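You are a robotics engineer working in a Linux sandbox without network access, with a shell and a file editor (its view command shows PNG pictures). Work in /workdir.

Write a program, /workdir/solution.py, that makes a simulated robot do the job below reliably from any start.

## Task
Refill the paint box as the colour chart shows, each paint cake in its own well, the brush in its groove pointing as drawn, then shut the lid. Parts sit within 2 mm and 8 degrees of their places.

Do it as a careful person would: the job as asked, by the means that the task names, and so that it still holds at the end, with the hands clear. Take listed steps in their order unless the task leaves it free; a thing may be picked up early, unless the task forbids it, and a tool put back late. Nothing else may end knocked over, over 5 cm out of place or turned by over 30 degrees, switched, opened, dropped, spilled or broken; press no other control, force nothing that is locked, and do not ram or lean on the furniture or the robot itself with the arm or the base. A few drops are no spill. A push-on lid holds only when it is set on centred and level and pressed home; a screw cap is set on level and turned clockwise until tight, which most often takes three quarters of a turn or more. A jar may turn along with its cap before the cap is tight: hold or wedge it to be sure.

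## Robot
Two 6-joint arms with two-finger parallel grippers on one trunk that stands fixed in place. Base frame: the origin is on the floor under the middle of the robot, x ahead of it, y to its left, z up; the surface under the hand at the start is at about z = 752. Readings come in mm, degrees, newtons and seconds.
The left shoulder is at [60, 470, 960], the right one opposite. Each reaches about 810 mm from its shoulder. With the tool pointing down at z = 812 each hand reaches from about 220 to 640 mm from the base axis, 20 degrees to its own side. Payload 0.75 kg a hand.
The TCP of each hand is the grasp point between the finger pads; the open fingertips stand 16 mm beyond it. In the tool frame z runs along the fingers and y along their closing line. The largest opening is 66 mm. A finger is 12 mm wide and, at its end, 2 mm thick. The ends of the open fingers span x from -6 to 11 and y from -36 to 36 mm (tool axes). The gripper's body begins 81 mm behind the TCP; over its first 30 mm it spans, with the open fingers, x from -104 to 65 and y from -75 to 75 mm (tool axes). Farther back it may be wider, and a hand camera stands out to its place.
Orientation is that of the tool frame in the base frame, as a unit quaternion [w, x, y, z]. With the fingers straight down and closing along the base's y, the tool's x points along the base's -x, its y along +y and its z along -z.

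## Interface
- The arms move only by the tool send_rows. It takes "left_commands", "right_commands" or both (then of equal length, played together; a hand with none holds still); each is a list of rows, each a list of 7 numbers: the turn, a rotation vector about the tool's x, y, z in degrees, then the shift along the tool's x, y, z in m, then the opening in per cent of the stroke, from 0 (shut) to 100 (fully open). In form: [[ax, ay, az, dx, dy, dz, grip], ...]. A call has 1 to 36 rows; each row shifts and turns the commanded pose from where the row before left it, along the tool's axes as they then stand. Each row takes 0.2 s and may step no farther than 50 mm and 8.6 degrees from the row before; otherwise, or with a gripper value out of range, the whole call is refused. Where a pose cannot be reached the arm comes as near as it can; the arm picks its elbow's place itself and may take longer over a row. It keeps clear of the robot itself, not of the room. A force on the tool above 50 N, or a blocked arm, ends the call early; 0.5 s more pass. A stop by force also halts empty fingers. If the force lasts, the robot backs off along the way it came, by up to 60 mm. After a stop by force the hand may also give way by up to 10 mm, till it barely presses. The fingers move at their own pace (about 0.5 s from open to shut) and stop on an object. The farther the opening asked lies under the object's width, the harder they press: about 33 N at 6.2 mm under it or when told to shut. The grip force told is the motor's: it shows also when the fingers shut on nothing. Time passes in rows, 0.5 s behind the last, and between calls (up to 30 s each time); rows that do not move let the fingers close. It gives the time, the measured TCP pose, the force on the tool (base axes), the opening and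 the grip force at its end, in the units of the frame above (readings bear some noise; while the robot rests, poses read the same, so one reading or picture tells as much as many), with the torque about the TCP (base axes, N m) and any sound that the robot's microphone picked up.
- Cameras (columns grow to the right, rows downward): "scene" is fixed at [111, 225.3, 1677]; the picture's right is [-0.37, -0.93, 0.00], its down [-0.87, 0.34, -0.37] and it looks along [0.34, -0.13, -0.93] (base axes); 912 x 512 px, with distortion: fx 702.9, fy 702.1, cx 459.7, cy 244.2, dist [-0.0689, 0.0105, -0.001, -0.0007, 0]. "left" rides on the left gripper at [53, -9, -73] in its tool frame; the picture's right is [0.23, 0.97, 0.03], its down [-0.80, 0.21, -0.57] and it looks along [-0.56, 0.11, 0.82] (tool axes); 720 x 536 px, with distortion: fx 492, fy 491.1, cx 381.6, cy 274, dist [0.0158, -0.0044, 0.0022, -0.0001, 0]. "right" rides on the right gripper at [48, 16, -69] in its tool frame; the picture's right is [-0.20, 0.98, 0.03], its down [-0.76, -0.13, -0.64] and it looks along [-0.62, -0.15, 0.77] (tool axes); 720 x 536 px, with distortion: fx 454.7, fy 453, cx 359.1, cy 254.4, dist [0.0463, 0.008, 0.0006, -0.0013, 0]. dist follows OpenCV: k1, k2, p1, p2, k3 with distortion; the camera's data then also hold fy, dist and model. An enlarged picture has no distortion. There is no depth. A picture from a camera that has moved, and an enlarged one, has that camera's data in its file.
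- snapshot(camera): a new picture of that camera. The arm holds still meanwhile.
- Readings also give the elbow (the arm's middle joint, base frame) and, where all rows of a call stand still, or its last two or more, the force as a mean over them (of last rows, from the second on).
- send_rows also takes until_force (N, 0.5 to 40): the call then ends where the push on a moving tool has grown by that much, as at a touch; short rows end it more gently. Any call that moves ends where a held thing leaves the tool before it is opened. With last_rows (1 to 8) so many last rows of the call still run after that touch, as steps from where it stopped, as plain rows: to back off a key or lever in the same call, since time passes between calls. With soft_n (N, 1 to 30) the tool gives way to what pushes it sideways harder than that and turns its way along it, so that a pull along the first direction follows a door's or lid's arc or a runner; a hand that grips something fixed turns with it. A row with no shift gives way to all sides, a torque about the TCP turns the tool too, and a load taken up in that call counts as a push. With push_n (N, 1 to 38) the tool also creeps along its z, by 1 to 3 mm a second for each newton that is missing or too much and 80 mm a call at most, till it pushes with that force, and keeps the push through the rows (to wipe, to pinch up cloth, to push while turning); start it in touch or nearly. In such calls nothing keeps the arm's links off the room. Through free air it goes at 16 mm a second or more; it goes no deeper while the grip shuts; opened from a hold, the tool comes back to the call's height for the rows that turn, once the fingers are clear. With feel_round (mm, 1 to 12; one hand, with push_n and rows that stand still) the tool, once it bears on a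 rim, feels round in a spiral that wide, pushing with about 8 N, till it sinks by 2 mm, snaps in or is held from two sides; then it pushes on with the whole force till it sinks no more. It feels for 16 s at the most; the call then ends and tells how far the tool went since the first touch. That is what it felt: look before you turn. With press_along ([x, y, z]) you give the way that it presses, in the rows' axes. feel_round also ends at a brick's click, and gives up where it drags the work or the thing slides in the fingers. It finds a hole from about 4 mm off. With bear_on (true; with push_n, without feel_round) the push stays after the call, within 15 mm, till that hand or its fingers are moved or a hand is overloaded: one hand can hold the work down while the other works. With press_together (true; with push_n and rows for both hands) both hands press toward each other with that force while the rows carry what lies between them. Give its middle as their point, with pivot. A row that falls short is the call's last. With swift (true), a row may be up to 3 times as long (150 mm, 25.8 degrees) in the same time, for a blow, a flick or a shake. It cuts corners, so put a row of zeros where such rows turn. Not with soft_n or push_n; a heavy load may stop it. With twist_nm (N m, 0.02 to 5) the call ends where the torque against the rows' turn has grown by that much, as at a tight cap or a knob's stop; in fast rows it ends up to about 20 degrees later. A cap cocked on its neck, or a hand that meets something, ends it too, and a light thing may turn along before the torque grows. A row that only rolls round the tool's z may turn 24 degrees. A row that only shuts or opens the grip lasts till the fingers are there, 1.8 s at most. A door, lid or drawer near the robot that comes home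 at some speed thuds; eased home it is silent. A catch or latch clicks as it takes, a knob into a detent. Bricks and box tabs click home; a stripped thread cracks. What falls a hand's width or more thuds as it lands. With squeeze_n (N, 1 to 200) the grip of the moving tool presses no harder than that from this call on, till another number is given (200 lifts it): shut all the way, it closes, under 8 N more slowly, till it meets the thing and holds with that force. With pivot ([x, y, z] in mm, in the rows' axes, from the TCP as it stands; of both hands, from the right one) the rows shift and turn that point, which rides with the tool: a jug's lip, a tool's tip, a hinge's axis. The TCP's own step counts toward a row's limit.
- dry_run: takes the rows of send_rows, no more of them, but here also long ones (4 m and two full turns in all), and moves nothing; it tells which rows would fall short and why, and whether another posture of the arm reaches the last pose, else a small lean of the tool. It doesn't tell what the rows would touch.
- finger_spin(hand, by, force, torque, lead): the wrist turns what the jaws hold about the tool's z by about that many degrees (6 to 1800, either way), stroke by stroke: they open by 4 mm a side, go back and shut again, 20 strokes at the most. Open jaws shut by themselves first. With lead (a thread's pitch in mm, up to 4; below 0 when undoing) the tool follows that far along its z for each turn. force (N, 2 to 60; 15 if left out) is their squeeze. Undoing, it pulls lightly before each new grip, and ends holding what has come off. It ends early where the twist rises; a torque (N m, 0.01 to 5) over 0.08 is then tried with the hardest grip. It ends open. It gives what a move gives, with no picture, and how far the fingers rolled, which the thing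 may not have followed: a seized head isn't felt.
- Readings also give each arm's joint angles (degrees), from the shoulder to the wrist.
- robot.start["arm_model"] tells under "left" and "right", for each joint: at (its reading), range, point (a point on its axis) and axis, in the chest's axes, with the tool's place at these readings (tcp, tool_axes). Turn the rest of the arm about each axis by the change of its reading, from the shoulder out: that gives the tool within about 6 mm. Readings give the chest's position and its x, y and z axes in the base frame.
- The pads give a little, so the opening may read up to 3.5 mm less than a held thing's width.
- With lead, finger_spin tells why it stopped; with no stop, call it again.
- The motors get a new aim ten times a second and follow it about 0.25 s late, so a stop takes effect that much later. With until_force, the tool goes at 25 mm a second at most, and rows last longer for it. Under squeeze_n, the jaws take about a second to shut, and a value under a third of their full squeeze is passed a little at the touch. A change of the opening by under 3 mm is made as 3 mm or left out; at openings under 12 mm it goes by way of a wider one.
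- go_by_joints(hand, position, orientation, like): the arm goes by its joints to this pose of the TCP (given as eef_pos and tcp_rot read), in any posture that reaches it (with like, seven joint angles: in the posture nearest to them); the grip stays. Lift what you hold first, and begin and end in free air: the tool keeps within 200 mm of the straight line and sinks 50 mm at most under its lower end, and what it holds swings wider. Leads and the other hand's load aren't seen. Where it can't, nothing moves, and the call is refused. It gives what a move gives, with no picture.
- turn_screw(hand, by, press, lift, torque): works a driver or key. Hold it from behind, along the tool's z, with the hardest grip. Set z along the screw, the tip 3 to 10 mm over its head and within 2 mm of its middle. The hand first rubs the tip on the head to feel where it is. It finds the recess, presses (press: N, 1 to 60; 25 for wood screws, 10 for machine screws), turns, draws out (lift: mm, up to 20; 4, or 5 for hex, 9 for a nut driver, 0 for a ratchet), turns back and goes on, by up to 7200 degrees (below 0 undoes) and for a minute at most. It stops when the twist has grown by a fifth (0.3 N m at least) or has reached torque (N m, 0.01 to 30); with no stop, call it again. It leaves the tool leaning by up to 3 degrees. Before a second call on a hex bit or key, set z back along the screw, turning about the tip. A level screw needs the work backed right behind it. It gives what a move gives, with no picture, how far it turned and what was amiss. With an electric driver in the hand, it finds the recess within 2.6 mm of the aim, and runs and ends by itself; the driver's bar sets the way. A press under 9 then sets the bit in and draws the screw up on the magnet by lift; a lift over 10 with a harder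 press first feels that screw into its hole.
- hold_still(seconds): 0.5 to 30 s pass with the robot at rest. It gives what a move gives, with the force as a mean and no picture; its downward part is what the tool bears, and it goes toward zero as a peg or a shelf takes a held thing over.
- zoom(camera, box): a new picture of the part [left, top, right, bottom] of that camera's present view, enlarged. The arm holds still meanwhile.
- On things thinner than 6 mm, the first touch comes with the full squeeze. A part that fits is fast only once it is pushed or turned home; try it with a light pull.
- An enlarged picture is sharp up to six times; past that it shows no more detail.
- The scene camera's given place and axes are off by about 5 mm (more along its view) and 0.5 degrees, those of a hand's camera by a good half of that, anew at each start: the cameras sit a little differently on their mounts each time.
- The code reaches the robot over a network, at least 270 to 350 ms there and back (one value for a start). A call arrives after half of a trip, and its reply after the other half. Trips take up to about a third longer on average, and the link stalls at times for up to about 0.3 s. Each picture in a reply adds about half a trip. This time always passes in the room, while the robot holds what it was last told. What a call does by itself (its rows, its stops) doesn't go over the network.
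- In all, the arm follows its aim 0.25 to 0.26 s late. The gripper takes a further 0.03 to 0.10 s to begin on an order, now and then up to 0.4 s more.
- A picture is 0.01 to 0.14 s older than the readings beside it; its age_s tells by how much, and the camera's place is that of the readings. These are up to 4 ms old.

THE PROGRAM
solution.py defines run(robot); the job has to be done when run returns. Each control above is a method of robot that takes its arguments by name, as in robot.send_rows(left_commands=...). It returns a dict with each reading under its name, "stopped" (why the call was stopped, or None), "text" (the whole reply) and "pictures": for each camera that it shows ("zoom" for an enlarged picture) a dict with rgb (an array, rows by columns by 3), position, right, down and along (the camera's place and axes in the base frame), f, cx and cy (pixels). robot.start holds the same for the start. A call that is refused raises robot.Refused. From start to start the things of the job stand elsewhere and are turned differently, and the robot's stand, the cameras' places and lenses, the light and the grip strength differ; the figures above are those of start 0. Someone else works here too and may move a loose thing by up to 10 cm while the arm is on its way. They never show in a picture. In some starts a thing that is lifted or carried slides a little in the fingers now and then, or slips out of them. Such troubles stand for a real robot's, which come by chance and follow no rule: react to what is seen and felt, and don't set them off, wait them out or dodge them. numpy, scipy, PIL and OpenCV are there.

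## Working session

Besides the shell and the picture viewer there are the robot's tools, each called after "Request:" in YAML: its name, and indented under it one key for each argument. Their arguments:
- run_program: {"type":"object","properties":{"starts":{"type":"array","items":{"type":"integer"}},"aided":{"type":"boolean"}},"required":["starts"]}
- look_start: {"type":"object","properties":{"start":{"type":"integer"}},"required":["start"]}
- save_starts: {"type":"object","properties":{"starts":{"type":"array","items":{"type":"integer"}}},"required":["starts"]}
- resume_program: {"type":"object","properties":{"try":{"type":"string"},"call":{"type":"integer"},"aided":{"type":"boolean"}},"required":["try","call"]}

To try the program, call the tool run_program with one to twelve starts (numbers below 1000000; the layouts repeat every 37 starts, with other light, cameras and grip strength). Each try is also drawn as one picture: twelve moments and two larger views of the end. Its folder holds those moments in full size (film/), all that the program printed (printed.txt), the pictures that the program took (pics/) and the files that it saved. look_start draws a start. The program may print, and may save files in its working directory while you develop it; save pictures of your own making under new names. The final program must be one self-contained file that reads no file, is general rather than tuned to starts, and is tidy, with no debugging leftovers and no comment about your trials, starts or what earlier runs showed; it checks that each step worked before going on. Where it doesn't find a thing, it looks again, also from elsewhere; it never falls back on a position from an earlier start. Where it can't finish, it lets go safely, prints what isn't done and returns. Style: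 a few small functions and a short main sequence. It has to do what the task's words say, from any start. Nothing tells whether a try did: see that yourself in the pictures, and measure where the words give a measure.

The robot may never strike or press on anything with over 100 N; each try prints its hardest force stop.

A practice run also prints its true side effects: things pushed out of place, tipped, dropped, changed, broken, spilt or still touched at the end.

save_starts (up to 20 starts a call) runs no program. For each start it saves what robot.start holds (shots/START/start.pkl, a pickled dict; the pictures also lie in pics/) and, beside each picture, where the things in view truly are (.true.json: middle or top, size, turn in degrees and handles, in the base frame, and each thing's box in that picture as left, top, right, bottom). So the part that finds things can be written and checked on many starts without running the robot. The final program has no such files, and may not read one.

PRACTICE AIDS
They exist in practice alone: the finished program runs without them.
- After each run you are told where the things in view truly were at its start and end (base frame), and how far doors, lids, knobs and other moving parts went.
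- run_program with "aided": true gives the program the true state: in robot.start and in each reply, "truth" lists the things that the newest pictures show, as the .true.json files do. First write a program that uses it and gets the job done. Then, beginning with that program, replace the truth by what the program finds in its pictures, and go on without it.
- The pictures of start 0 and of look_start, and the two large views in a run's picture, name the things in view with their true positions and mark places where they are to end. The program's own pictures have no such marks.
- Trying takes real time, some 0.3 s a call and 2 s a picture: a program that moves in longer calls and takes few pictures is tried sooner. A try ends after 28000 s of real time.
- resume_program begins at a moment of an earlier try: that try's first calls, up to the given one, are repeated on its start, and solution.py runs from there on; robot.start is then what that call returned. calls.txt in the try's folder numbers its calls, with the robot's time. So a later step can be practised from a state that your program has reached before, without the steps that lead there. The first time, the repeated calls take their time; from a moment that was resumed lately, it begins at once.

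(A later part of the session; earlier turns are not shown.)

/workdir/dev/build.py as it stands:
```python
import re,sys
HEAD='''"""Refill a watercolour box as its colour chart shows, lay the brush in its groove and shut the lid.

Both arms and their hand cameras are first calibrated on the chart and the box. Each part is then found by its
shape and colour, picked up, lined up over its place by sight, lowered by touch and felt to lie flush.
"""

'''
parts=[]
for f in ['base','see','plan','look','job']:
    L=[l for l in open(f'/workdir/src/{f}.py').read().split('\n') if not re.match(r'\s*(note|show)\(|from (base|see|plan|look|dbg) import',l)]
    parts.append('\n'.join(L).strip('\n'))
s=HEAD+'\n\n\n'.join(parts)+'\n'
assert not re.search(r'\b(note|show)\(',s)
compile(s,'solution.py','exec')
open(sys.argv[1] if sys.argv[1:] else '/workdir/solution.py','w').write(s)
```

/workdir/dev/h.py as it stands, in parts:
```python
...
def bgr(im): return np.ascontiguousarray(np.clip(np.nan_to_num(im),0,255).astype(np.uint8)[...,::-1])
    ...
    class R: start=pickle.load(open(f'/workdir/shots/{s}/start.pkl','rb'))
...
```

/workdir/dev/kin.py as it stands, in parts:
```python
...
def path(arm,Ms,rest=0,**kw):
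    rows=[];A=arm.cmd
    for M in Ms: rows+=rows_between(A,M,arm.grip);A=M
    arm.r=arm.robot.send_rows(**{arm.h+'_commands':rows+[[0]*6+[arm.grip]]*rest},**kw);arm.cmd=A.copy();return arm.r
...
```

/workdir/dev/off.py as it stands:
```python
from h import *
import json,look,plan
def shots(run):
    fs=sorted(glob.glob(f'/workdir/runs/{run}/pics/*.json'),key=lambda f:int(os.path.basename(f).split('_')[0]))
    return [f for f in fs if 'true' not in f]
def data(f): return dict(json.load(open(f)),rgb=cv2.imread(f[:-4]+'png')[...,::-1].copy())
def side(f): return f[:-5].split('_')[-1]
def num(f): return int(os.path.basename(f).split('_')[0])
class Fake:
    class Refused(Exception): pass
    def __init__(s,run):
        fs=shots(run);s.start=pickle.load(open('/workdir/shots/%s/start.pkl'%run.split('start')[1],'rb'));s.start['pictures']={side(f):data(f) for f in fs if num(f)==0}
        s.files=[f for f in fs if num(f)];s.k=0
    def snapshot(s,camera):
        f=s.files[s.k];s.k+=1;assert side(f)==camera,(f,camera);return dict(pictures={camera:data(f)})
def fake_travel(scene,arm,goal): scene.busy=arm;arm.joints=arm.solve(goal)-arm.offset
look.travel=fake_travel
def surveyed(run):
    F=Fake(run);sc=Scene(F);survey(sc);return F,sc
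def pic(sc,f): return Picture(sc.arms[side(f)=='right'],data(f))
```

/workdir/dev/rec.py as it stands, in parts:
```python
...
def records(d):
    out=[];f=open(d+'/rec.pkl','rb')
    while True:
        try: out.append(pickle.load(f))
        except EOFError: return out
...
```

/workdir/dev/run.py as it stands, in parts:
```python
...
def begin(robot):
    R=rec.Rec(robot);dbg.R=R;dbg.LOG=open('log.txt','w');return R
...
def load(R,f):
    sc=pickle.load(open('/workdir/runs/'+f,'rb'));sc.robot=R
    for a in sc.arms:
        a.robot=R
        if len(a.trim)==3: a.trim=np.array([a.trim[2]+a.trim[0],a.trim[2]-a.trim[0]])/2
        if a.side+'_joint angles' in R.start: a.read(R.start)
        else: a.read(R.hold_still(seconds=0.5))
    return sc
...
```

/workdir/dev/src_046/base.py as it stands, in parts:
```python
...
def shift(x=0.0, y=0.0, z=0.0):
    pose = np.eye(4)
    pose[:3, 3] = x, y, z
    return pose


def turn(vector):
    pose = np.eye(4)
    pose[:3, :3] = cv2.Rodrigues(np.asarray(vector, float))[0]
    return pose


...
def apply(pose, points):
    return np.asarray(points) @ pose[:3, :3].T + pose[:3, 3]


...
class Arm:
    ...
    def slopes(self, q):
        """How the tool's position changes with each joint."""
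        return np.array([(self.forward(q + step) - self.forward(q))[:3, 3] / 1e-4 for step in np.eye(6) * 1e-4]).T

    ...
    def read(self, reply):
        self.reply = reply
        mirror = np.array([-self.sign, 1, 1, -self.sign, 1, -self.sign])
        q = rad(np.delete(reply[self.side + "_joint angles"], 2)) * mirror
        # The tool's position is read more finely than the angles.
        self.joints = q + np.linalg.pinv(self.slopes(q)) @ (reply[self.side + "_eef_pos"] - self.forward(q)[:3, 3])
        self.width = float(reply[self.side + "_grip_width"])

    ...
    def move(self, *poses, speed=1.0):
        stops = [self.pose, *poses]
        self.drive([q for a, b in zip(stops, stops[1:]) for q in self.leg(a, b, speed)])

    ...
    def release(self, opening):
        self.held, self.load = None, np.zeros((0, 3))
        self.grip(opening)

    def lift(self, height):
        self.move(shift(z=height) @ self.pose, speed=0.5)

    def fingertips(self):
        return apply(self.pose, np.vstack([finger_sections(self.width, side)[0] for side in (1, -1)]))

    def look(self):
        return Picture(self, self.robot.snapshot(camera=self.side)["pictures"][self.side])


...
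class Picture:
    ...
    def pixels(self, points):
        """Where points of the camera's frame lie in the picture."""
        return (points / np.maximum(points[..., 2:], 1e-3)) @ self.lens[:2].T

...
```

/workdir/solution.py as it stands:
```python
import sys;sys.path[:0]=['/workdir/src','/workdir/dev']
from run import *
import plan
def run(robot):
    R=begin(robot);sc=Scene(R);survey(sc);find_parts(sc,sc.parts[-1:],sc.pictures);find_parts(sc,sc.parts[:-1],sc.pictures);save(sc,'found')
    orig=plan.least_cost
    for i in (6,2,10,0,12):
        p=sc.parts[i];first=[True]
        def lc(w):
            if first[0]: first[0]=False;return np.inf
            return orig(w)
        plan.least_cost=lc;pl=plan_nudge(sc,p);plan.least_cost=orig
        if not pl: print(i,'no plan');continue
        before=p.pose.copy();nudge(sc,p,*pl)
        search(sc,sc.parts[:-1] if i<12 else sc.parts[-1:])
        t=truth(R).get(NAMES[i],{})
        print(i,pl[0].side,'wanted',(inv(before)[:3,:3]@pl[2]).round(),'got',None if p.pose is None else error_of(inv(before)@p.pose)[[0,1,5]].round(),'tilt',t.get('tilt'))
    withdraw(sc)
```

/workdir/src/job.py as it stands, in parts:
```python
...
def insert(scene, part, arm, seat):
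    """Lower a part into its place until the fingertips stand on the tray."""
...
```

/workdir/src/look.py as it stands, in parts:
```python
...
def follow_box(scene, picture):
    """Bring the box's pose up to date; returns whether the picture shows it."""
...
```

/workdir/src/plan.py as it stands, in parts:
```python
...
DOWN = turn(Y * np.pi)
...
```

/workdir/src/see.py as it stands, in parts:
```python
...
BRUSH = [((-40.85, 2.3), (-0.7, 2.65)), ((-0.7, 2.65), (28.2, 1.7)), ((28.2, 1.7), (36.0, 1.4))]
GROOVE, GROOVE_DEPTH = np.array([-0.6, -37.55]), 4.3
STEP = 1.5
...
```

View /workdir/v.png

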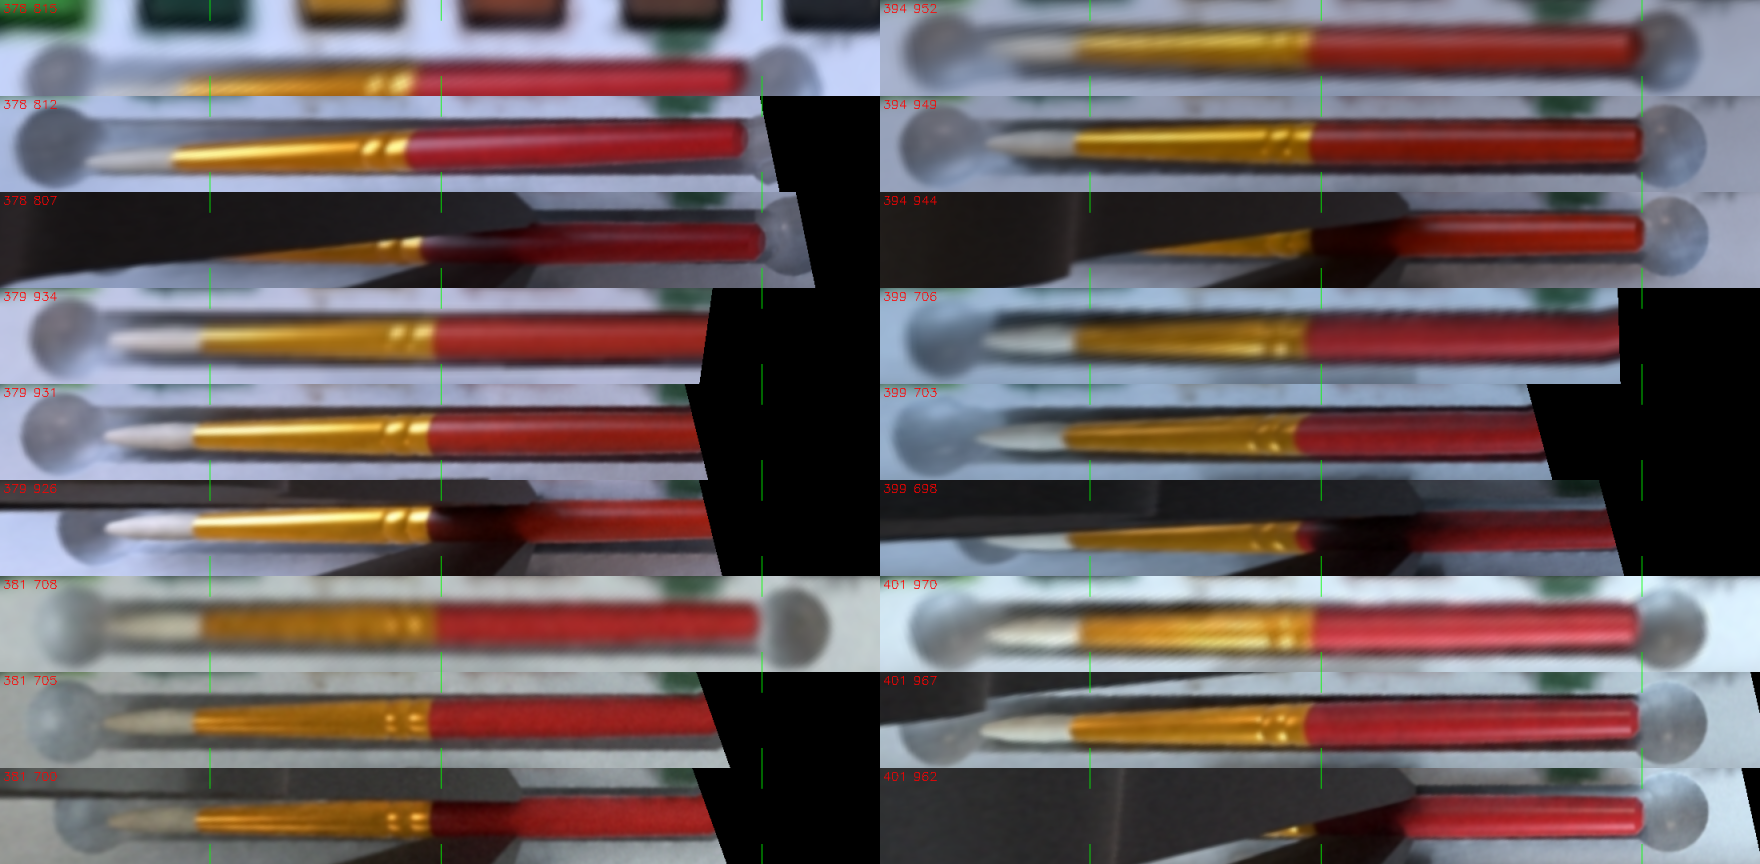

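```bash
cd /workdir && cat > /tmp/m.py <<'E'
import sys;sys.path.insert(0,'/workdir/dev')
from h import *
for d in sorted(glob.glob('/workdir/runs/04[89]_start*')):
    L=[l for l in open(d+'/log.txt') if 'GROOVE' in l]
    if not L: continue
    n=int(L[-1].split()[0]);R=[r for r in rec.records(d) if not isinstance(r[2],str)];sc=pickle.load(open(d+'/scene_cakes.pkl','rb'));out=[];p0=None
    for name,kw,r in R[n-7:n]:
        if 'left_eef_pos' not in r: continue
        s=kw.get('hand') or ('left' if 'left_commands' in kw else 'right');a=sc.arms[s=='right'];a.read(r);P=inv(sc.box)@a.pose;p=apply(P,FINGERTIP)
        if 'push_n' in kw: p0=p;out=['tilt %.2f'%P[0,2]]
        elif p0 is not None: out.append(name[:4]+dbg.fmt(p-p0)+' w%.0f'%a.width)
    print(d[14:],L[-1].split()[2],*out[:4])
E
python /tmp/m.py
```

```text
048_start382 [1.32 tilt -0.00 go_b[-0.10 0.08 0.10] w4 send[-0.17 0.15 0.10] w4 send[0.19 0.55 0.30] w13
048_start394 [-0.17 tilt -0.00 go_b[0.09 0.03 0.10] w4 send[0.09 0.03 0.10] w4 send[-0.14 0.74 0.18] w13
048_start401 [1.25 tilt 0.00 go_b[0.44 -0.08 0.29] w4 send[1.01 -0.47 0.07] w4 send[1.16 0.31 0.11] w12
048_start404 [0.08 tilt -0.00 go_b[0.23 -0.07 0.01] w4 send[0.14 -0.07 0.01] w4 send[-0.41 -0.49 0.18] w13
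049_start382 [0.66 tilt -0.00 go_b[0.08 0.23 0.10] w4 send[0.08 0.23 0.10] w4 send[-0.01 0.76 0.19] w13
049_start401 [0.14 tilt 0.01 go_b[0.36 -0.07 0.21] w4 send[0.51 -0.36 0.10] w4 send[0.42 -0.96 0.44] w12
```

```bash
cd /workdir && sed -i 's/np.array(\[-0.6, -37.55\])/np.array([-0.25, -37.55])/' src/see.py && python dev/build.py && cp solution.py dev/solution_052.py && cp -r src dev/src_052 && grep -n "GROOVE, " solution.py && python -c "import solution" && wc -l solution.py
```

```text
473:GROOVE, GROOVE_DEPTH = np.array([-0.25, -37.55]), 4.3
1597 solution.py
```

Request:
run_program:
  starts: [419,438,441,409,436,413,417,420]

```text
start 419: the program ran to its end; ended at 1666 s after 832 calls; force stops 0; side effects: none; picture: runs/052_start419/film.png
truly, at the start (base frame, mm): watercolour paint box middle [483.0, 65.0, 758.0], turned 43.0 degrees; light green paint cake middle [546.0, -97.0, 753.0], turned 169.0 degrees; white paint cake middle [374.0, -227.0, 753.0], turned -145.0 degrees; dark green paint cake middle [410.0, -114.0, 753.0], turned -62.0 degrees; yellow paint cake middle [434.0, -147.0, 753.0], turned 89.0 degrees; ochre paint cake middle [496.0, -73.0, 753.0], turned 121.0 degrees; scarlet paint cake middle [531.0, -129.0, 753.0], turned 73.0 degrees; light brown paint cake middle [425.0, -24.0, 753.0], turned -21.0 degrees; crimson paint cake middle [475.0, -263.0, 753.0], turned 85.0 degrees; dark brown paint cake middle [511.0, -280.0, 753.0], turned -4.0 degrees; bright blue paint cake middle [376.0, -174.0, 753.0], turned -158.0 degrees; black paint cake middle [511.0, -220.0, 753.0], turned 48.0 degrees; dark blue paint cake middle [482.0, -118.0, 753.0], turned 175.0 degrees; pocket paintbrush middle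 [461.0, 221.0, 752.0], turned 60.0 degrees; paint box lid middle [531.0, 13.0, 802.0], turned to 122.0 degrees (shut 0.0, open 122.0)
truly, at the end (base frame, mm): watercolour paint box middle [502.0, 157.0, 758.0], turned 24.0 degrees; rinsing bowl middle [571.0, -514.0, 781.0], turned -63.0 degrees; sponge middle [636.0, -379.0, 767.0]; paint box lid middle [501.0, 159.0, 770.0], turned to -0.0 degrees (shut 0.0, open 122.0)
truly, parts that move: paint box lid turns from 0 (shut) to 122 (open) degrees: 122 at the start, -0 to 122 on the way, -0 at the end
Trying again: the paint box has moved

start 438: the program ran to its end; ended at 1643 s after 815 calls; force stops 0; side effects: none; picture: runs/052_start438/film.png
truly, at the start (base frame, mm): watercolour paint box middle [458.0, 267.0, 767.0], turned 173.0 degrees; light green paint cake middle [412.0, -82.0, 762.0], turned -70.0 degrees; white paint cake middle [570.0, -109.0, 762.0], turned 179.0 degrees; dark green paint cake middle [478.0, -144.0, 762.0], turned -92.0 degrees; yellow paint cake middle [484.0, 104.0, 762.0], turned 4.0 degrees; ochre paint cake middle [490.0, -41.0, 762.0], turned 47.0 degrees; scarlet paint cake middle [407.0, 66.0, 762.0], turned 147.0 degrees; light brown paint cake middle [537.0, 49.0, 762.0], turned 98.0 degrees; crimson paint cake middle [424.0, -131.0, 762.0], turned -113.0 degrees; dark brown paint cake middle [448.0, 31.0, 762.0], turned -8.0 degrees; bright blue paint cake middle [491.0, -90.0, 762.0], turned 77.0 degrees; black paint cake middle [534.0, -95.0, 762.0], turned -151.0 degrees; dark blue paint cake middle [564.0, -45.0, 762.0], turned 123.0 degrees; paint box lid middle [468.0, 341.0, 814.0], turned to 122.0 degrees (shut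 0.0, open 122.0); colour chart middle [672.0, 198.0, 893.0], turned -89.0 degrees
truly, at the end (base frame, mm): watercolour paint box middle [465.0, 248.0, 767.0], turned 174.0 degrees; paint box lid middle [464.0, 246.0, 780.0], turned to -0.0 degrees (shut 0.0, open 122.0)
truly, parts that move: paint box lid turns from 0 (shut) to 122 (open) degrees: 122 at the start, -0 to 122 on the way, -0 at the end
Trying again: paint cake 9 is not where it was

start 441: the program ran to its end; ended at 1082 s after 577 calls; force stops 0; side effects: none; picture: runs/052_start441/film.png
truly, at the start (base frame, mm): watercolour paint box middle [363.0, 312.0, 761.0], turned 89.0 degrees; light green paint cake middle [391.0, 100.0, 756.0], turned 55.0 degrees; white paint cake middle [379.0, 177.0, 756.0], turned -98.0 degrees; dark green paint cake middle [435.0, 189.0, 756.0], turned 19.0 degrees; yellow paint cake middle [365.0, 9.0, 756.0], turned -124.0 degrees; ochre paint cake middle [463.0, 101.0, 756.0], turned 74.0 degrees; scarlet paint cake middle [287.0, 163.0, 756.0], turned 111.0 degrees; light brown paint cake middle [402.0, -33.0, 756.0], turned 171.0 degrees; crimson paint cake middle [415.0, 40.0, 756.0], turned -161.0 degrees; dark brown paint cake middle [503.0, 71.0, 756.0], turned -52.0 degrees; bright blue paint cake middle [350.0, 142.0, 756.0], turned 94.0 degrees; black paint cake middle [358.0, -56.0, 756.0], turned -30.0 degrees; dark blue paint cake middle [305.0, 75.0, 756.0], turned -135.0 degrees; pocket paintbrush middle [253.0, 472.0, 755.0], turned 138.0 degrees; paint box lid middle [436.0, 311.0, 808.0], turned to 122.0 degrees (shut 0.0, open 122.0); colour chart middle [538.0, 339.0, 888.0], turned -80.0 degrees
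truly, at the end (base frame, mm): watercolour paint box middle [364.0, 307.0, 761.0], turned 90.0 degrees; paint box lid middle [361.0, 307.0, 775.0], turned to -0.0 degrees (shut 0.0, open 122.0); colour chart middle [538.0, 339.0, 888.0], turned -80.0 degrees; felt pen middle [549.0, 589.0, 760.0], turned -83.0 degrees; bauble card middle [441.0, 718.0, 753.0], turned -64.0 degrees; pencil middle [550.0, 630.0, 758.0], turned -7.0 degrees
truly, parts that move: paint box lid turns from 0 (shut) to 122 (open) degrees: 122 at the start, 0 to 122 on the way, -0 at the end

start 409: the program ran to its end; ended at 1288 s after 672 calls; force stops 0; side effects: none; picture: runs/052_start409/film.png
truly, at the start (base frame, mm): watercolour paint box middle [399.0, 229.0, 761.0], turned 5.0 degrees; light green paint cake middle [477.0, -86.0, 756.0], turned -150.0 degrees; white paint cake middle [453.0, -38.0, 756.0], turned 178.0 degrees; dark green paint cake middle [404.0, -116.0, 756.0], turned 27.0 degrees; yellow paint cake middle [497.0, -6.0, 756.0], turned 7.0 degrees; ochre paint cake middle [502.0, 108.0, 756.0], turned 47.0 degrees; scarlet paint cake middle [384.0, 4.0, 756.0], turned 91.0 degrees; light brown paint cake middle [451.0, 17.0, 756.0], turned -172.0 degrees; crimson paint cake middle [520.0, -87.0, 756.0], turned -180.0 degrees; dark brown paint cake middle [366.0, 105.0, 756.0], turned 167.0 degrees; bright blue paint cake middle [566.0, -18.0, 756.0], turned 1.0 degrees; black paint cake middle [443.0, 77.0, 756.0], turned -155.0 degrees; dark blue paint cake middle [381.0, -33.0, 756.0], turned -91.0 degrees; pocket paintbrush middle [402.0, 526.0, 754.0], turned 51.0 degrees; paint box lid middle [407.0, 151.0, 810.0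], turned to 122.0 degrees (shut 0.0, open 122.0); colour chart middle [604.0, 263.0, 887.0], turned -82.0 degrees
truly, at the end (base frame, mm): paint box lid middle [399.0, 231.0, 775.0], turned to -0.0 degrees (shut 0.0, open 122.0); colour chart middle [604.0, 263.0, 887.0], turned -82.0 degrees
truly, parts that move: paint box lid turns from 0 (shut) to 122 (open) degrees: 122 at the start, -0 to 122 on the way, -0 at the end
Trying again: paint cake 9 is not where it was

start 436: the program ran to its end; ended at 1579 s after 787 calls; force stops 0; side effects: none; picture: runs/052_start436/film.png
truly, at the start (base frame, mm): watercolour paint box middle [426.0, 271.0, 752.0], turned -168.0 degrees; light green paint cake middle [487.0, 59.0, 747.0], turned 93.0 degrees; white paint cake middle [534.0, 164.0, 747.0], turned 29.0 degrees; dark green paint cake middle [504.0, 138.0, 747.0], turned 34.0 degrees; yellow paint cake middle [526.0, -69.0, 747.0], turned 178.0 degrees; ochre paint cake middle [520.0, 21.0, 747.0], turned 110.0 degrees; scarlet paint cake middle [399.0, 84.0, 747.0], turned -180.0 degrees; light brown paint cake middle [539.0, 75.0, 747.0], turned 81.0 degrees; crimson paint cake middle [576.0, 14.0, 747.0], turned 167.0 degrees; dark brown paint cake middle [442.0, 76.0, 747.0], turned -175.0 degrees; bright blue paint cake middle [460.0, -36.0, 747.0], turned 177.0 degrees; black paint cake middle [608.0, -17.0, 747.0], turned 95.0 degrees; dark blue paint cake middle [463.0, 126.0, 747.0], turned 49.0 degrees; pocket paintbrush middle [408.0, 416.0, 746.0], turned -117.0 degrees; paint box lid middle [411.0, 344.0, 799.0], turned to 122.0 degrees (shut 0.0, open 122.0); colour chart middle [631.0, 320.0, 879.0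], turned -79.0 degrees
truly, at the end (base frame, mm): watercolour paint box middle [428.0, 270.0, 752.0], turned -169.0 degrees; paint box lid middle [428.0, 267.0, 766.0], turned to -0.0 degrees (shut 0.0, open 122.0); colour chart middle [631.0, 320.0, 879.0], turned -79.0 degrees; felt pen middle [637.0, 571.0, 751.0], turned -81.0 degrees
truly, parts that move: paint box lid turns from 0 (shut) to 122 (open) degrees: 122 at the start, 0 to 122 on the way, -0 at the end
Trying again: paint cake 7 is not where it was
Trying again: paint cake 4 was not gripped

start 413: the program ran to its end; ended at 1341 s after 678 calls; force stops 0; side effects: none; picture: runs/052_start413/film.png
truly, at the start (base frame, mm): watercolour paint box middle [368.0, 187.0, 756.0], turned 70.0 degrees; light green paint cake middle [312.0, -163.0, 750.0], turned -122.0 degrees; white paint cake middle [424.0, -110.0, 750.0], turned -169.0 degrees; dark green paint cake middle [409.0, -170.0, 750.0], turned 129.0 degrees; yellow paint cake middle [297.0, -68.0, 750.0], turned 162.0 degrees; ochre paint cake middle [447.0, -40.0, 750.0], turned 67.0 degrees; scarlet paint cake middle [363.0, -58.0, 750.0], turned 35.0 degrees; light brown paint cake middle [328.0, 7.0, 750.0], turned -80.0 degrees; crimson paint cake middle [469.0, -141.0, 750.0], turned -178.0 degrees; dark brown paint cake middle [455.0, -88.0, 750.0], turned -171.0 degrees; bright blue paint cake middle [322.0, -115.0, 750.0], turned 22.0 degrees; black paint cake middle [396.0, 9.0, 750.0], turned -16.0 degrees; dark blue paint cake middle [439.0, 18.0, 750.0], turned -18.0 degrees; pocket paintbrush middle [313.0, 283.0, 749.0], turned 27.0 degrees; paint box lid middle [441.0, 162.0,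 804.0], turned to 122.0 degrees (shut 0.0, open 122.0); colour chart middle [558.0, 182.0, 882.0], turned -87.0 degrees
truly, at the end (base frame, mm): watercolour paint box middle [366.0, 187.0, 756.0], turned 71.0 degrees; paint box lid middle [364.0, 188.0, 769.0], turned to -0.0 degrees (shut 0.0, open 122.0); rinsing bowl middle [583.0, -419.0, 777.0], turned -48.0 degrees; felt pen middle [597.0, 430.0, 754.0], turned -89.0 degrees; pencil middle [602.0, 484.0, 751.0], turned -10.0 degrees; bauble card middle [581.0, 580.0, 747.0], turned -86.0 degrees; colour chart middle [558.0, 182.0, 882.0], turned -87.0 degrees; rubber stamp middle [650.0, 565.0, 785.0], turned -92.0 degrees; felt pen cap middle [647.0, 431.0, 754.0], turned -89.0 degrees
truly, parts that move: paint box lid turns from 0 (shut) to 122 (open) degrees: 122 at the start, -0 to 122 on the way, -0 at the end

start 417: the program ran to its end; ended at 1833 s after 898 calls; force stops 0; side effects: none; picture: runs/052_start417/film.png
truly, at the start (base frame, mm): watercolour paint box middle [539.0, 110.0, 757.0], turned -114.0 degrees; light green paint cake middle [492.0, -142.0, 752.0], turned 54.0 degrees; white paint cake middle [377.0, -154.0, 752.0], turned 12.0 degrees; dark green paint cake middle [431.0, -56.0, 752.0], turned 174.0 degrees; yellow paint cake middle [495.0, -99.0, 752.0], turned 24.0 degrees; ochre paint cake middle [517.0, -207.0, 752.0], turned -59.0 degrees; scarlet paint cake middle [471.0, -41.0, 752.0], turned 152.0 degrees; light brown paint cake middle [360.0, -207.0, 752.0], turned 174.0 degrees; crimson paint cake middle [469.0, -218.0, 752.0], turned -107.0 degrees; dark brown paint cake middle [447.0, -114.0, 752.0], turned 88.0 degrees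; bright blue paint cake middle [518.0, -44.0, 752.0], turned 104.0 degrees; black paint cake middle [415.0, -213.0, 752.0], turned 45.0 degrees; dark blue paint cake middle [516.0, -281.0, 752.0], turned -86.0 degrees; pocket paintbrush middle [537.0, 235.0, 751.0], turned 147.0 degrees; paint box lid middle [472.0, 139.0, 803.0], turned to 122.0 degrees (shut 0.0, open 122.0)
truly, at the end (base frame, mm): watercolour paint box middle [531.0, 116.0, 757.0], turned -114.0 degrees; sponge middle [593.0, -447.0, 767.0]; rinsing bowl middle [597.0, -602.0, 778.0], turned -62.0 degrees
truly, parts that move: paint box lid turns from 0 (shut) to 122 (open) degrees: 122 at the start, -0 to 122 on the way, -0 at the end

start 420: the program ran to its end; ended at 1218 s after 637 calls; force stops 0; side effects: paint box is still touched; picture: runs/052_start420/film.png
truly, at the start (base frame, mm): watercolour paint box middle [388.0, 144.0, 762.0], turned -159.0 degrees; light green paint cake middle [504.0, -155.0, 757.0], turned 10.0 degrees; white paint cake middle [453.0, 37.0, 757.0], turned 92.0 degrees; dark green paint cake middle [379.0, -228.0, 757.0], turned 81.0 degrees; yellow paint cake middle [342.0, -97.0, 757.0], turned 163.0 degrees; ochre paint cake middle [371.0, -59.0, 757.0], turned 33.0 degrees; scarlet paint cake middle [372.0, 9.0, 757.0], turned -59.0 degrees; light brown paint cake middle [332.0, 24.0, 757.0], turned 156.0 degrees; crimson paint cake middle [377.0, -154.0, 757.0], turned -149.0 degrees; dark brown paint cake middle [468.0, -137.0, 757.0], turned 178.0 degrees; bright blue paint cake middle [496.0, -93.0, 757.0], turned 48.0 degrees; black paint cake middle [422.0, -164.0, 757.0], turned -158.0 degrees; dark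 blue paint cake middle [334.0, -46.0, 757.0], turned 17.0 degrees; pocket paintbrush middle [407.0, 357.0, 755.0], turned 32.0 degrees; paint box lid middle [363.0, 210.0, 806.0], turned to 122.0 degrees (shut 0.0, open 122.0); colour chart middle [592.0, 146.0, 888.0], turned -87.0 degrees
truly, at the end (base frame, mm): watercolour paint box middle [302.0, 463.0, 999.0], turned -1.0 degrees; light green paint cake middle [351.0, 473.0, 1002.0], turned 179.0 degrees; white paint cake middle [350.0, 442.0, 1002.0], turned 179.0 degrees; dark green paint cake middle [331.0, 473.0, 1001.0], turned -1.0 degrees; yellow paint cake middle [331.0, 442.0, 1002.0], turned 179.0 degrees; ochre paint cake middle [312.0, 473.0, 1001.0], turned 179.0 degrees; scarlet paint cake middle [310.0, 443.0, 1001.0], turned 179.0 degrees; light brown paint cake middle [293.0, 474.0, 1001.0], turned -1.0 degrees; crimson paint cake middle [292.0, 443.0, 1001.0], turned -1.0 degrees; dark brown paint cake middle [272.0, 474.0, 1001.0], turned -1.0 degrees; bright blue paint cake middle [273.0, 443.0, 1001.0], turned 179.0 degrees; black paint cake middle [254.0, 474.0, 1001.0], turned -1.0 degrees; dark blue paint cake middle [254.0, 443.0, 1001.0], turned -1.0 degrees; pocket paintbrush middle [311.0, 495.0, 1004.0], turned 0.0 degrees; paint box lid middle [300.0, 392.0, 1044.0], turned to 122.0 degrees (shut 0.0, open 122.0); rinsing bowl middle [604.0, -465.0, 785.0], turned -89.0 degrees
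truly, parts that move: paint box lid turns from 0 (shut) to 122 (open) degrees: 122 at the start, 122 to 122 on the way, 122 at the end
Not done: the paint box was not found
```

```bash
cd /workdir && tail -42 runs/052_start420/calls.txt | awk '{printf "%s:%s:%s ",$1,$2,substr($4,1,4)}'; echo; python - <<'E'
import sys;sys.path.insert(0,'/workdir/dev')
from off import *
fs=shots('052_start420')[-12:];ims=[]
for f in fs:
    d=data(f);im=cv2.resize(bgr(d['rgb']),(480,357),interpolation=cv2.INTER_AREA);cv2.putText(im,str(num(f)),(3,20),0,.7,(0,0,255),2);ims.append(im);print(num(f),d['position'],end='; ')
cv2.imwrite('/workdir/v.png',np.vstack([np.hstack(ims[i:i+4]) for i in range(0,12,4)]))
E
```

```text
596:1138.7:send 597:1141.0:send 598:1143.0:send 599:1144.0:go_b 600:1145.8:send 601:1152.3:send 602:1152.6:snap 603:1155.9:send 604:1156.2:snap 605:1158.7:send 606:1160.7:send 607:1162.7:send 608:1163.0:snap 609:1164.2:go_b 610:1165.2:send 611:1167.0:send 612:1168.8:send 613:1169.1:snap 614:1177.4:send 615:1179.1:send 616:1179.4:snap 617:1182.4:send 618:1182.7:snap 619:1184.9:send 620:1185.3:snap 621:1187.5:send 622:1187.8:snap 623:1189.0:go_b 624:1190.0:send 625:1191.5:send 626:1193.1:send 627:1193.4:snap 628:1195.5:send 629:1198.1:send 630:1198.5:snap 631:1202.0:send 632:1202.3:snap 633:1205.9:send 634:1206.2:snap 635:1212.7:send 636:1213.0:snap 637:1218.0:send 
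657 [370.8, 306.4, 858.5]; 662 [371.2, 308.1, 841.6]; 667 [370.4, 308.4, 870.9]; 670 [457.6, 179.9, 970.0]; 672 [447.7, 146.8, 869.8]; 674 [447.2, 146.3, 861.0]; 676 [448.0, 145.2, 857.6]; 681 [447.9, 145.8, 869.4]; 684 [430.7, 229.8, 1023.8]; 686 [320.8, 218.5, 1108.1]; 688 [294.4, 115.7, 1108.6]; 690 [301.3, 356.2, 1110.0]; 
```

View /workdir/v.png

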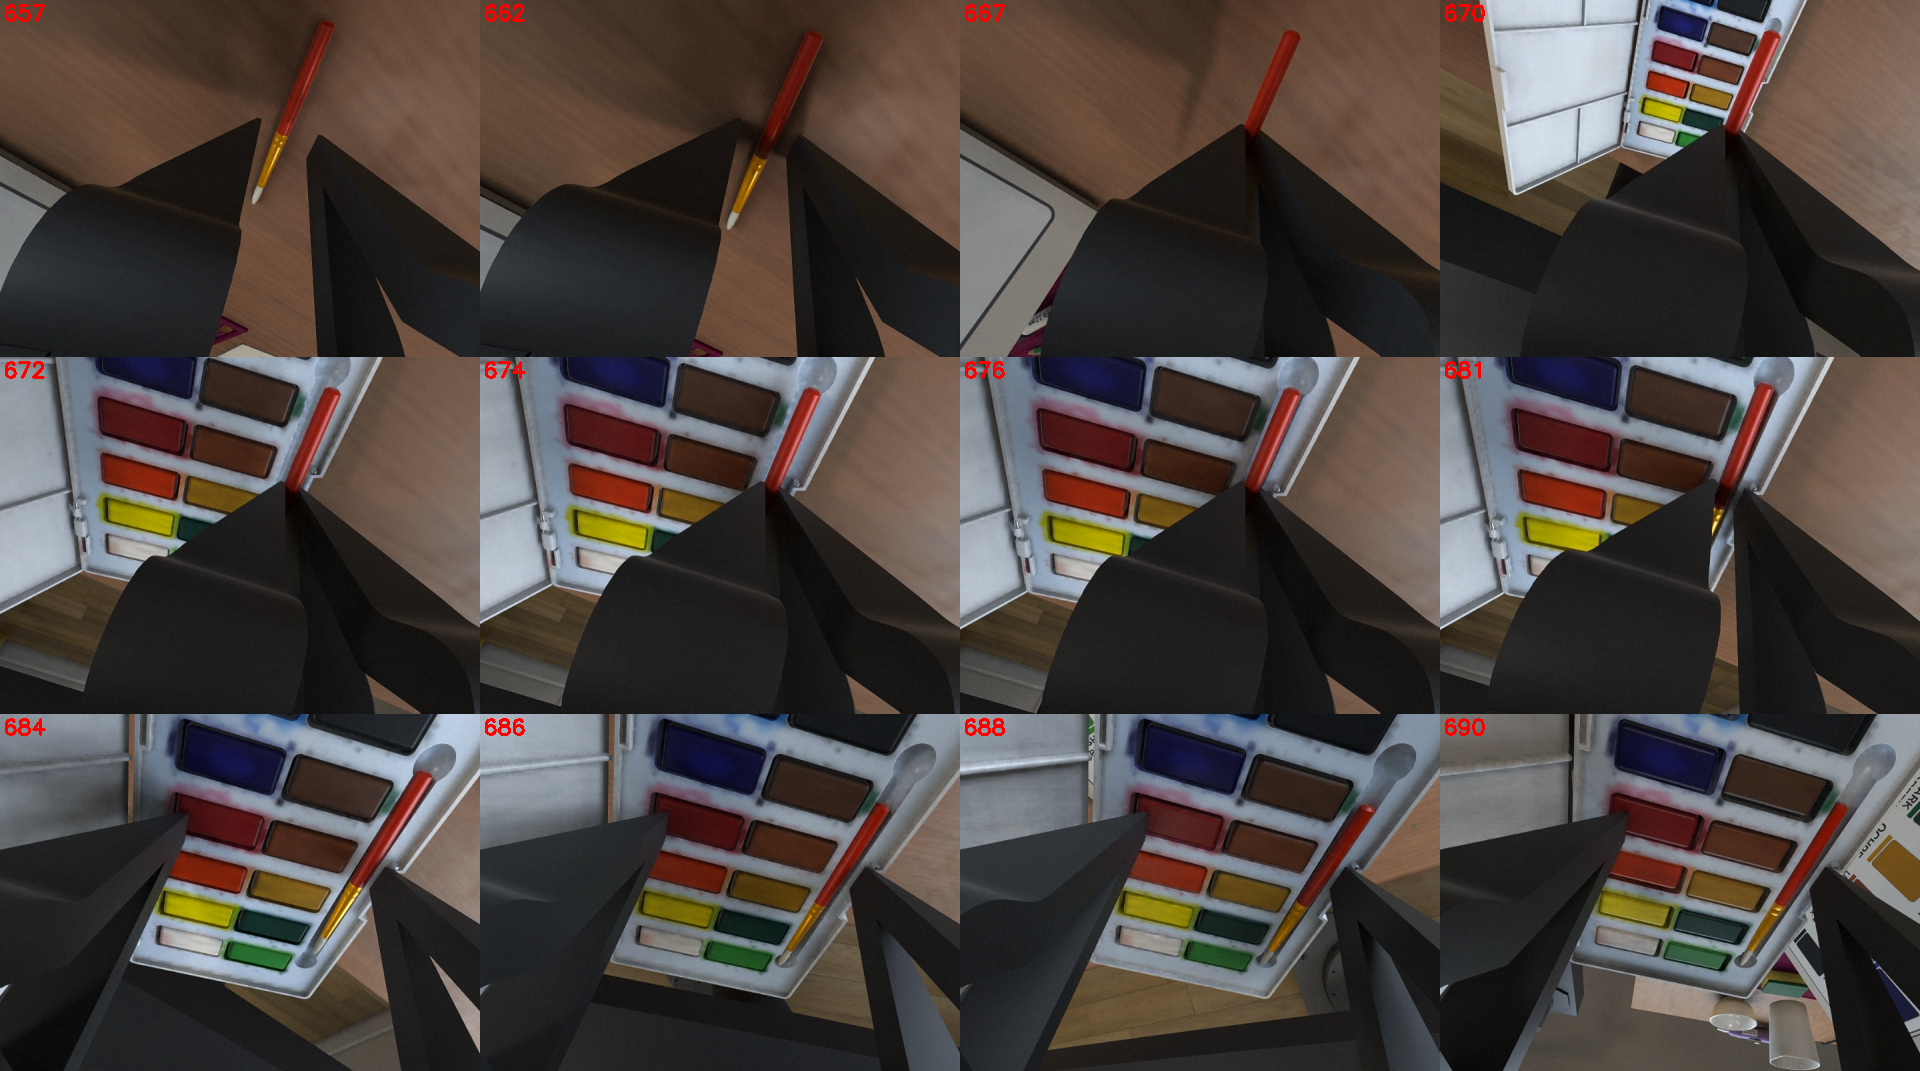

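Request:
save_starts:
  starts: [419,438,441,409,436,413,417,420]

```text
shots/419: start.pkl, pics/000_scene.true.json, pics/000_right.true.json, pics/000_left.true.json
shots/438: start.pkl, pics/000_scene.true.json, pics/000_right.true.json, pics/000_left.true.json
shots/441: start.pkl, pics/000_scene.true.json, pics/000_right.true.json, pics/000_left.true.json
shots/409: start.pkl, pics/000_scene.true.json, pics/000_right.true.json, pics/000_left.true.json
shots/436: start.pkl, pics/000_scene.true.json, pics/000_right.true.json, pics/000_left.true.json
shots/413: start.pkl, pics/000_scene.true.json, pics/000_right.true.json, pics/000_left.true.json
shots/417: start.pkl, pics/000_scene.true.json, pics/000_right.true.json, pics/000_left.true.json
shots/420: start.pkl, pics/000_scene.true.json, pics/000_right.true.json, pics/000_left.true.json
```

```bash
cd /workdir && python dev/verify.py 052 2>&1 | cut -c1-100 && cp v.png v052.png && cat > dev/drv_stuck.py <<'E'
import sys;sys.path[:0]=['/workdir/src','/workdir/dev']
from run import *
def run(robot):
    R=begin(robot);sc=load(R,'052_start420/surveyed.pkl');arm,other=sc.arms;sc.well_colours=np.array([.9*p.colour for p in sc.parts[:12]])
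    arm.opening=0
    def st(t):
        ok=follow_box(sc,arm.look());F=apply(inv(sc.box),arm.fingertips())/sc.scale
        print(t,ok,'box',sc.box[:3,3].round(1),'tips',F.min(0).round(1),F.max(0).round(1),arm.width,arm.reply['left_ft_force'])
    st('pressed');arm.release(12.5);st('opened');arm.lift(14);st('lifted')
    pose=shift(330,-20,900)@turn(Z*rad(55))@turn(-Y*rad(35))@DOWN
    other.opening=66;other.move(shift(300,-200,1020)@DOWN,shift(z=60)@pose,pose);p=other.look()
    u=p.pixels(apply(inv(p.pose),arm.fingertips().mean(0)));print(u)
    R.zoom(camera='right',box=[int(u[0]-60),int(u[1]-45),int(u[0]+60),int(u[1]+45)])
E
cp dev/drv_stuck.py solution.py
```

```text
052_start409 709 box match 0.66 brush dx -0.2 dy -0.2 yaw 0.8 cakes max dx 2.2 dy 1.9 yaw 8.0
052_start413 716 box match 0.84 brush dx -0.2 dy 0.2 yaw -0.2 cakes max dx 1.6 dy 2.0 yaw 4.5
052_start417 942 box match 0.90 brush dx -1.9 dy 0.3 yaw 0.2 cakes max dx 1.3 dy 1.8 yaw 1.1
052_start419 876 box match 0.88 brush dx -1.8 dy -0.1 yaw -0.9 cakes max dx 2.0 dy 2.1 yaw 0.3
052_start420 676 box match 0.34 brush dx 3.9 dy -0.3 yaw -0.4 cakes max dx 2.5 dy 2.2 yaw 10.9
052_start436 829 box match 0.92 brush dx 1.0 dy -0.3 yaw -0.7 cakes max dx 2.4 dy 1.6 yaw 1.8
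052_start438 857 box match 0.90 brush dx -2.3 dy -0.6 yaw -0.6 cakes max dx 1.4 dy 2.3 yaw 4.2
052_start441 610 box match 0.96 brush dx 0.8 dy 0.2 yaw 0.4 cakes max dx 2.0 dy 1.4 yaw 0.8
```

Request:
resume_program:
  try: "052_start420"
  call: 622

```text
start 420: the program ran to its end; ended at 1204 s after 11 calls; force stops 0; side effects: paint box is still touched; picture: runs/054_start420/film.png
truly, at the start (base frame, mm): watercolour paint box middle [388.0, 144.0, 762.0], turned -159.0 degrees; light green paint cake middle [504.0, -155.0, 757.0], turned 10.0 degrees; white paint cake middle [453.0, 37.0, 757.0], turned 92.0 degrees; dark green paint cake middle [379.0, -228.0, 757.0], turned 81.0 degrees; yellow paint cake middle [342.0, -97.0, 757.0], turned 163.0 degrees; ochre paint cake middle [371.0, -59.0, 757.0], turned 33.0 degrees; scarlet paint cake middle [372.0, 9.0, 757.0], turned -59.0 degrees; light brown paint cake middle [332.0, 24.0, 757.0], turned 156.0 degrees; crimson paint cake middle [377.0, -154.0, 757.0], turned -149.0 degrees; dark brown paint cake middle [468.0, -137.0, 757.0], turned 178.0 degrees; bright blue paint cake middle [496.0, -93.0, 757.0], turned 48.0 degrees; black paint cake middle [422.0, -164.0, 757.0], turned -158.0 degrees; dark blue paint cake middle [334.0, -46.0, 757.0], turned 17.0 degrees; pocket paintbrush middle [407.0, 357.0, 755.0], turned 32.0 degrees; paint box lid middle [363.0, 210.0, 806.0], turned to 122.0 degrees (shut 0.0, open 122.0); colour chart middle [592.0, 146.0, 888.0], turned -87.0 degrees
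truly, at the end (base frame, mm): watercolour paint box middle [393.0, 137.0, 772.0], turned -159.0 degrees; light green paint cake middle [351.0, 110.0, 774.0], turned 21.0 degrees; white paint cake middle [340.0, 139.0, 775.0], turned 21.0 degrees; dark green paint cake middle [370.0, 117.0, 774.0], turned -160.0 degrees; yellow paint cake middle [359.0, 145.0, 775.0], turned 21.0 degrees; ochre paint cake middle [388.0, 124.0, 774.0], turned 21.0 degrees; scarlet paint cake middle [377.0, 152.0, 775.0], turned 21.0 degrees; light brown paint cake middle [406.0, 130.0, 774.0], turned -159.0 degrees; crimson paint cake middle [395.0, 159.0, 775.0], turned -160.0 degrees; dark brown paint cake middle [424.0, 138.0, 774.0], turned -159.0 degrees; bright blue paint cake middle [413.0, 166.0, 775.0], turned 21.0 degrees; black paint cake middle [442.0, 144.0, 774.0], turned -159.0 degrees; pocket paintbrush middle [405.0, 107.0, 776.0], turned -160.0 degrees; paint box lid middle [369.0, 203.0, 818.0], turned to 122.0 degrees (shut 0.0, open 122.0); colour chart middle [592.0, 146.0, 888.0], turned -87.0 degrees; felt pen middle [632.0, 394.0, 761.0], turned -89.0 degrees
truly, parts that move: paint box lid turns from 0 (shut) to 122 (open) degrees: 122 at the start, 122 to 122 on the way, 122 at the end
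pressed True box [393.50 142.40 766.70] tips [  1.00 -40.90   0.70] [ 11.20 -33.00   0.80] 3.7 [-0.8, 1.6, 6.8]
opened True box [394.50 142.50 767.50] tips [  0.70 -45.20   0.10] [ 10.90 -31.90   0.60] 8.9 [0.6, -0.2, 2.2]
lifted True box [393.80 143.30 777.40] tips [  0.50 -44.90   0.20] [ 10.80 -31.60   0.70] 8.9 [-0.7, -0.7, -5.7]
[383.63 147.49]
```

```bash
cd /workdir && ls runs/054_start420/pics/*.png | tr '\n' ' '; python - <<'E'
import cv2,glob,numpy as np
fs=sorted(glob.glob('runs/054_start420/pics/*.png'))[-5:]
ims=[cv2.resize(cv2.imread(f)[120:280,340:540],(600,480),interpolation=cv2.INTER_CUBIC) for f in fs[:3]]
z=[cv2.resize(cv2.imread(f),(600,450)) for f in fs[3:]]
cv2.imwrite('v.png',np.vstack([np.hstack(ims),np.hstack(z+[0*z[0]])]))
E
```

```text
runs/054_start420/pics/677_left.png runs/054_start420/pics/678_left.png runs/054_start420/pics/682_left.png runs/054_start420/pics/684_left.png runs/054_start420/pics/687_right.png runs/054_start420/pics/688_zoom.png 
```

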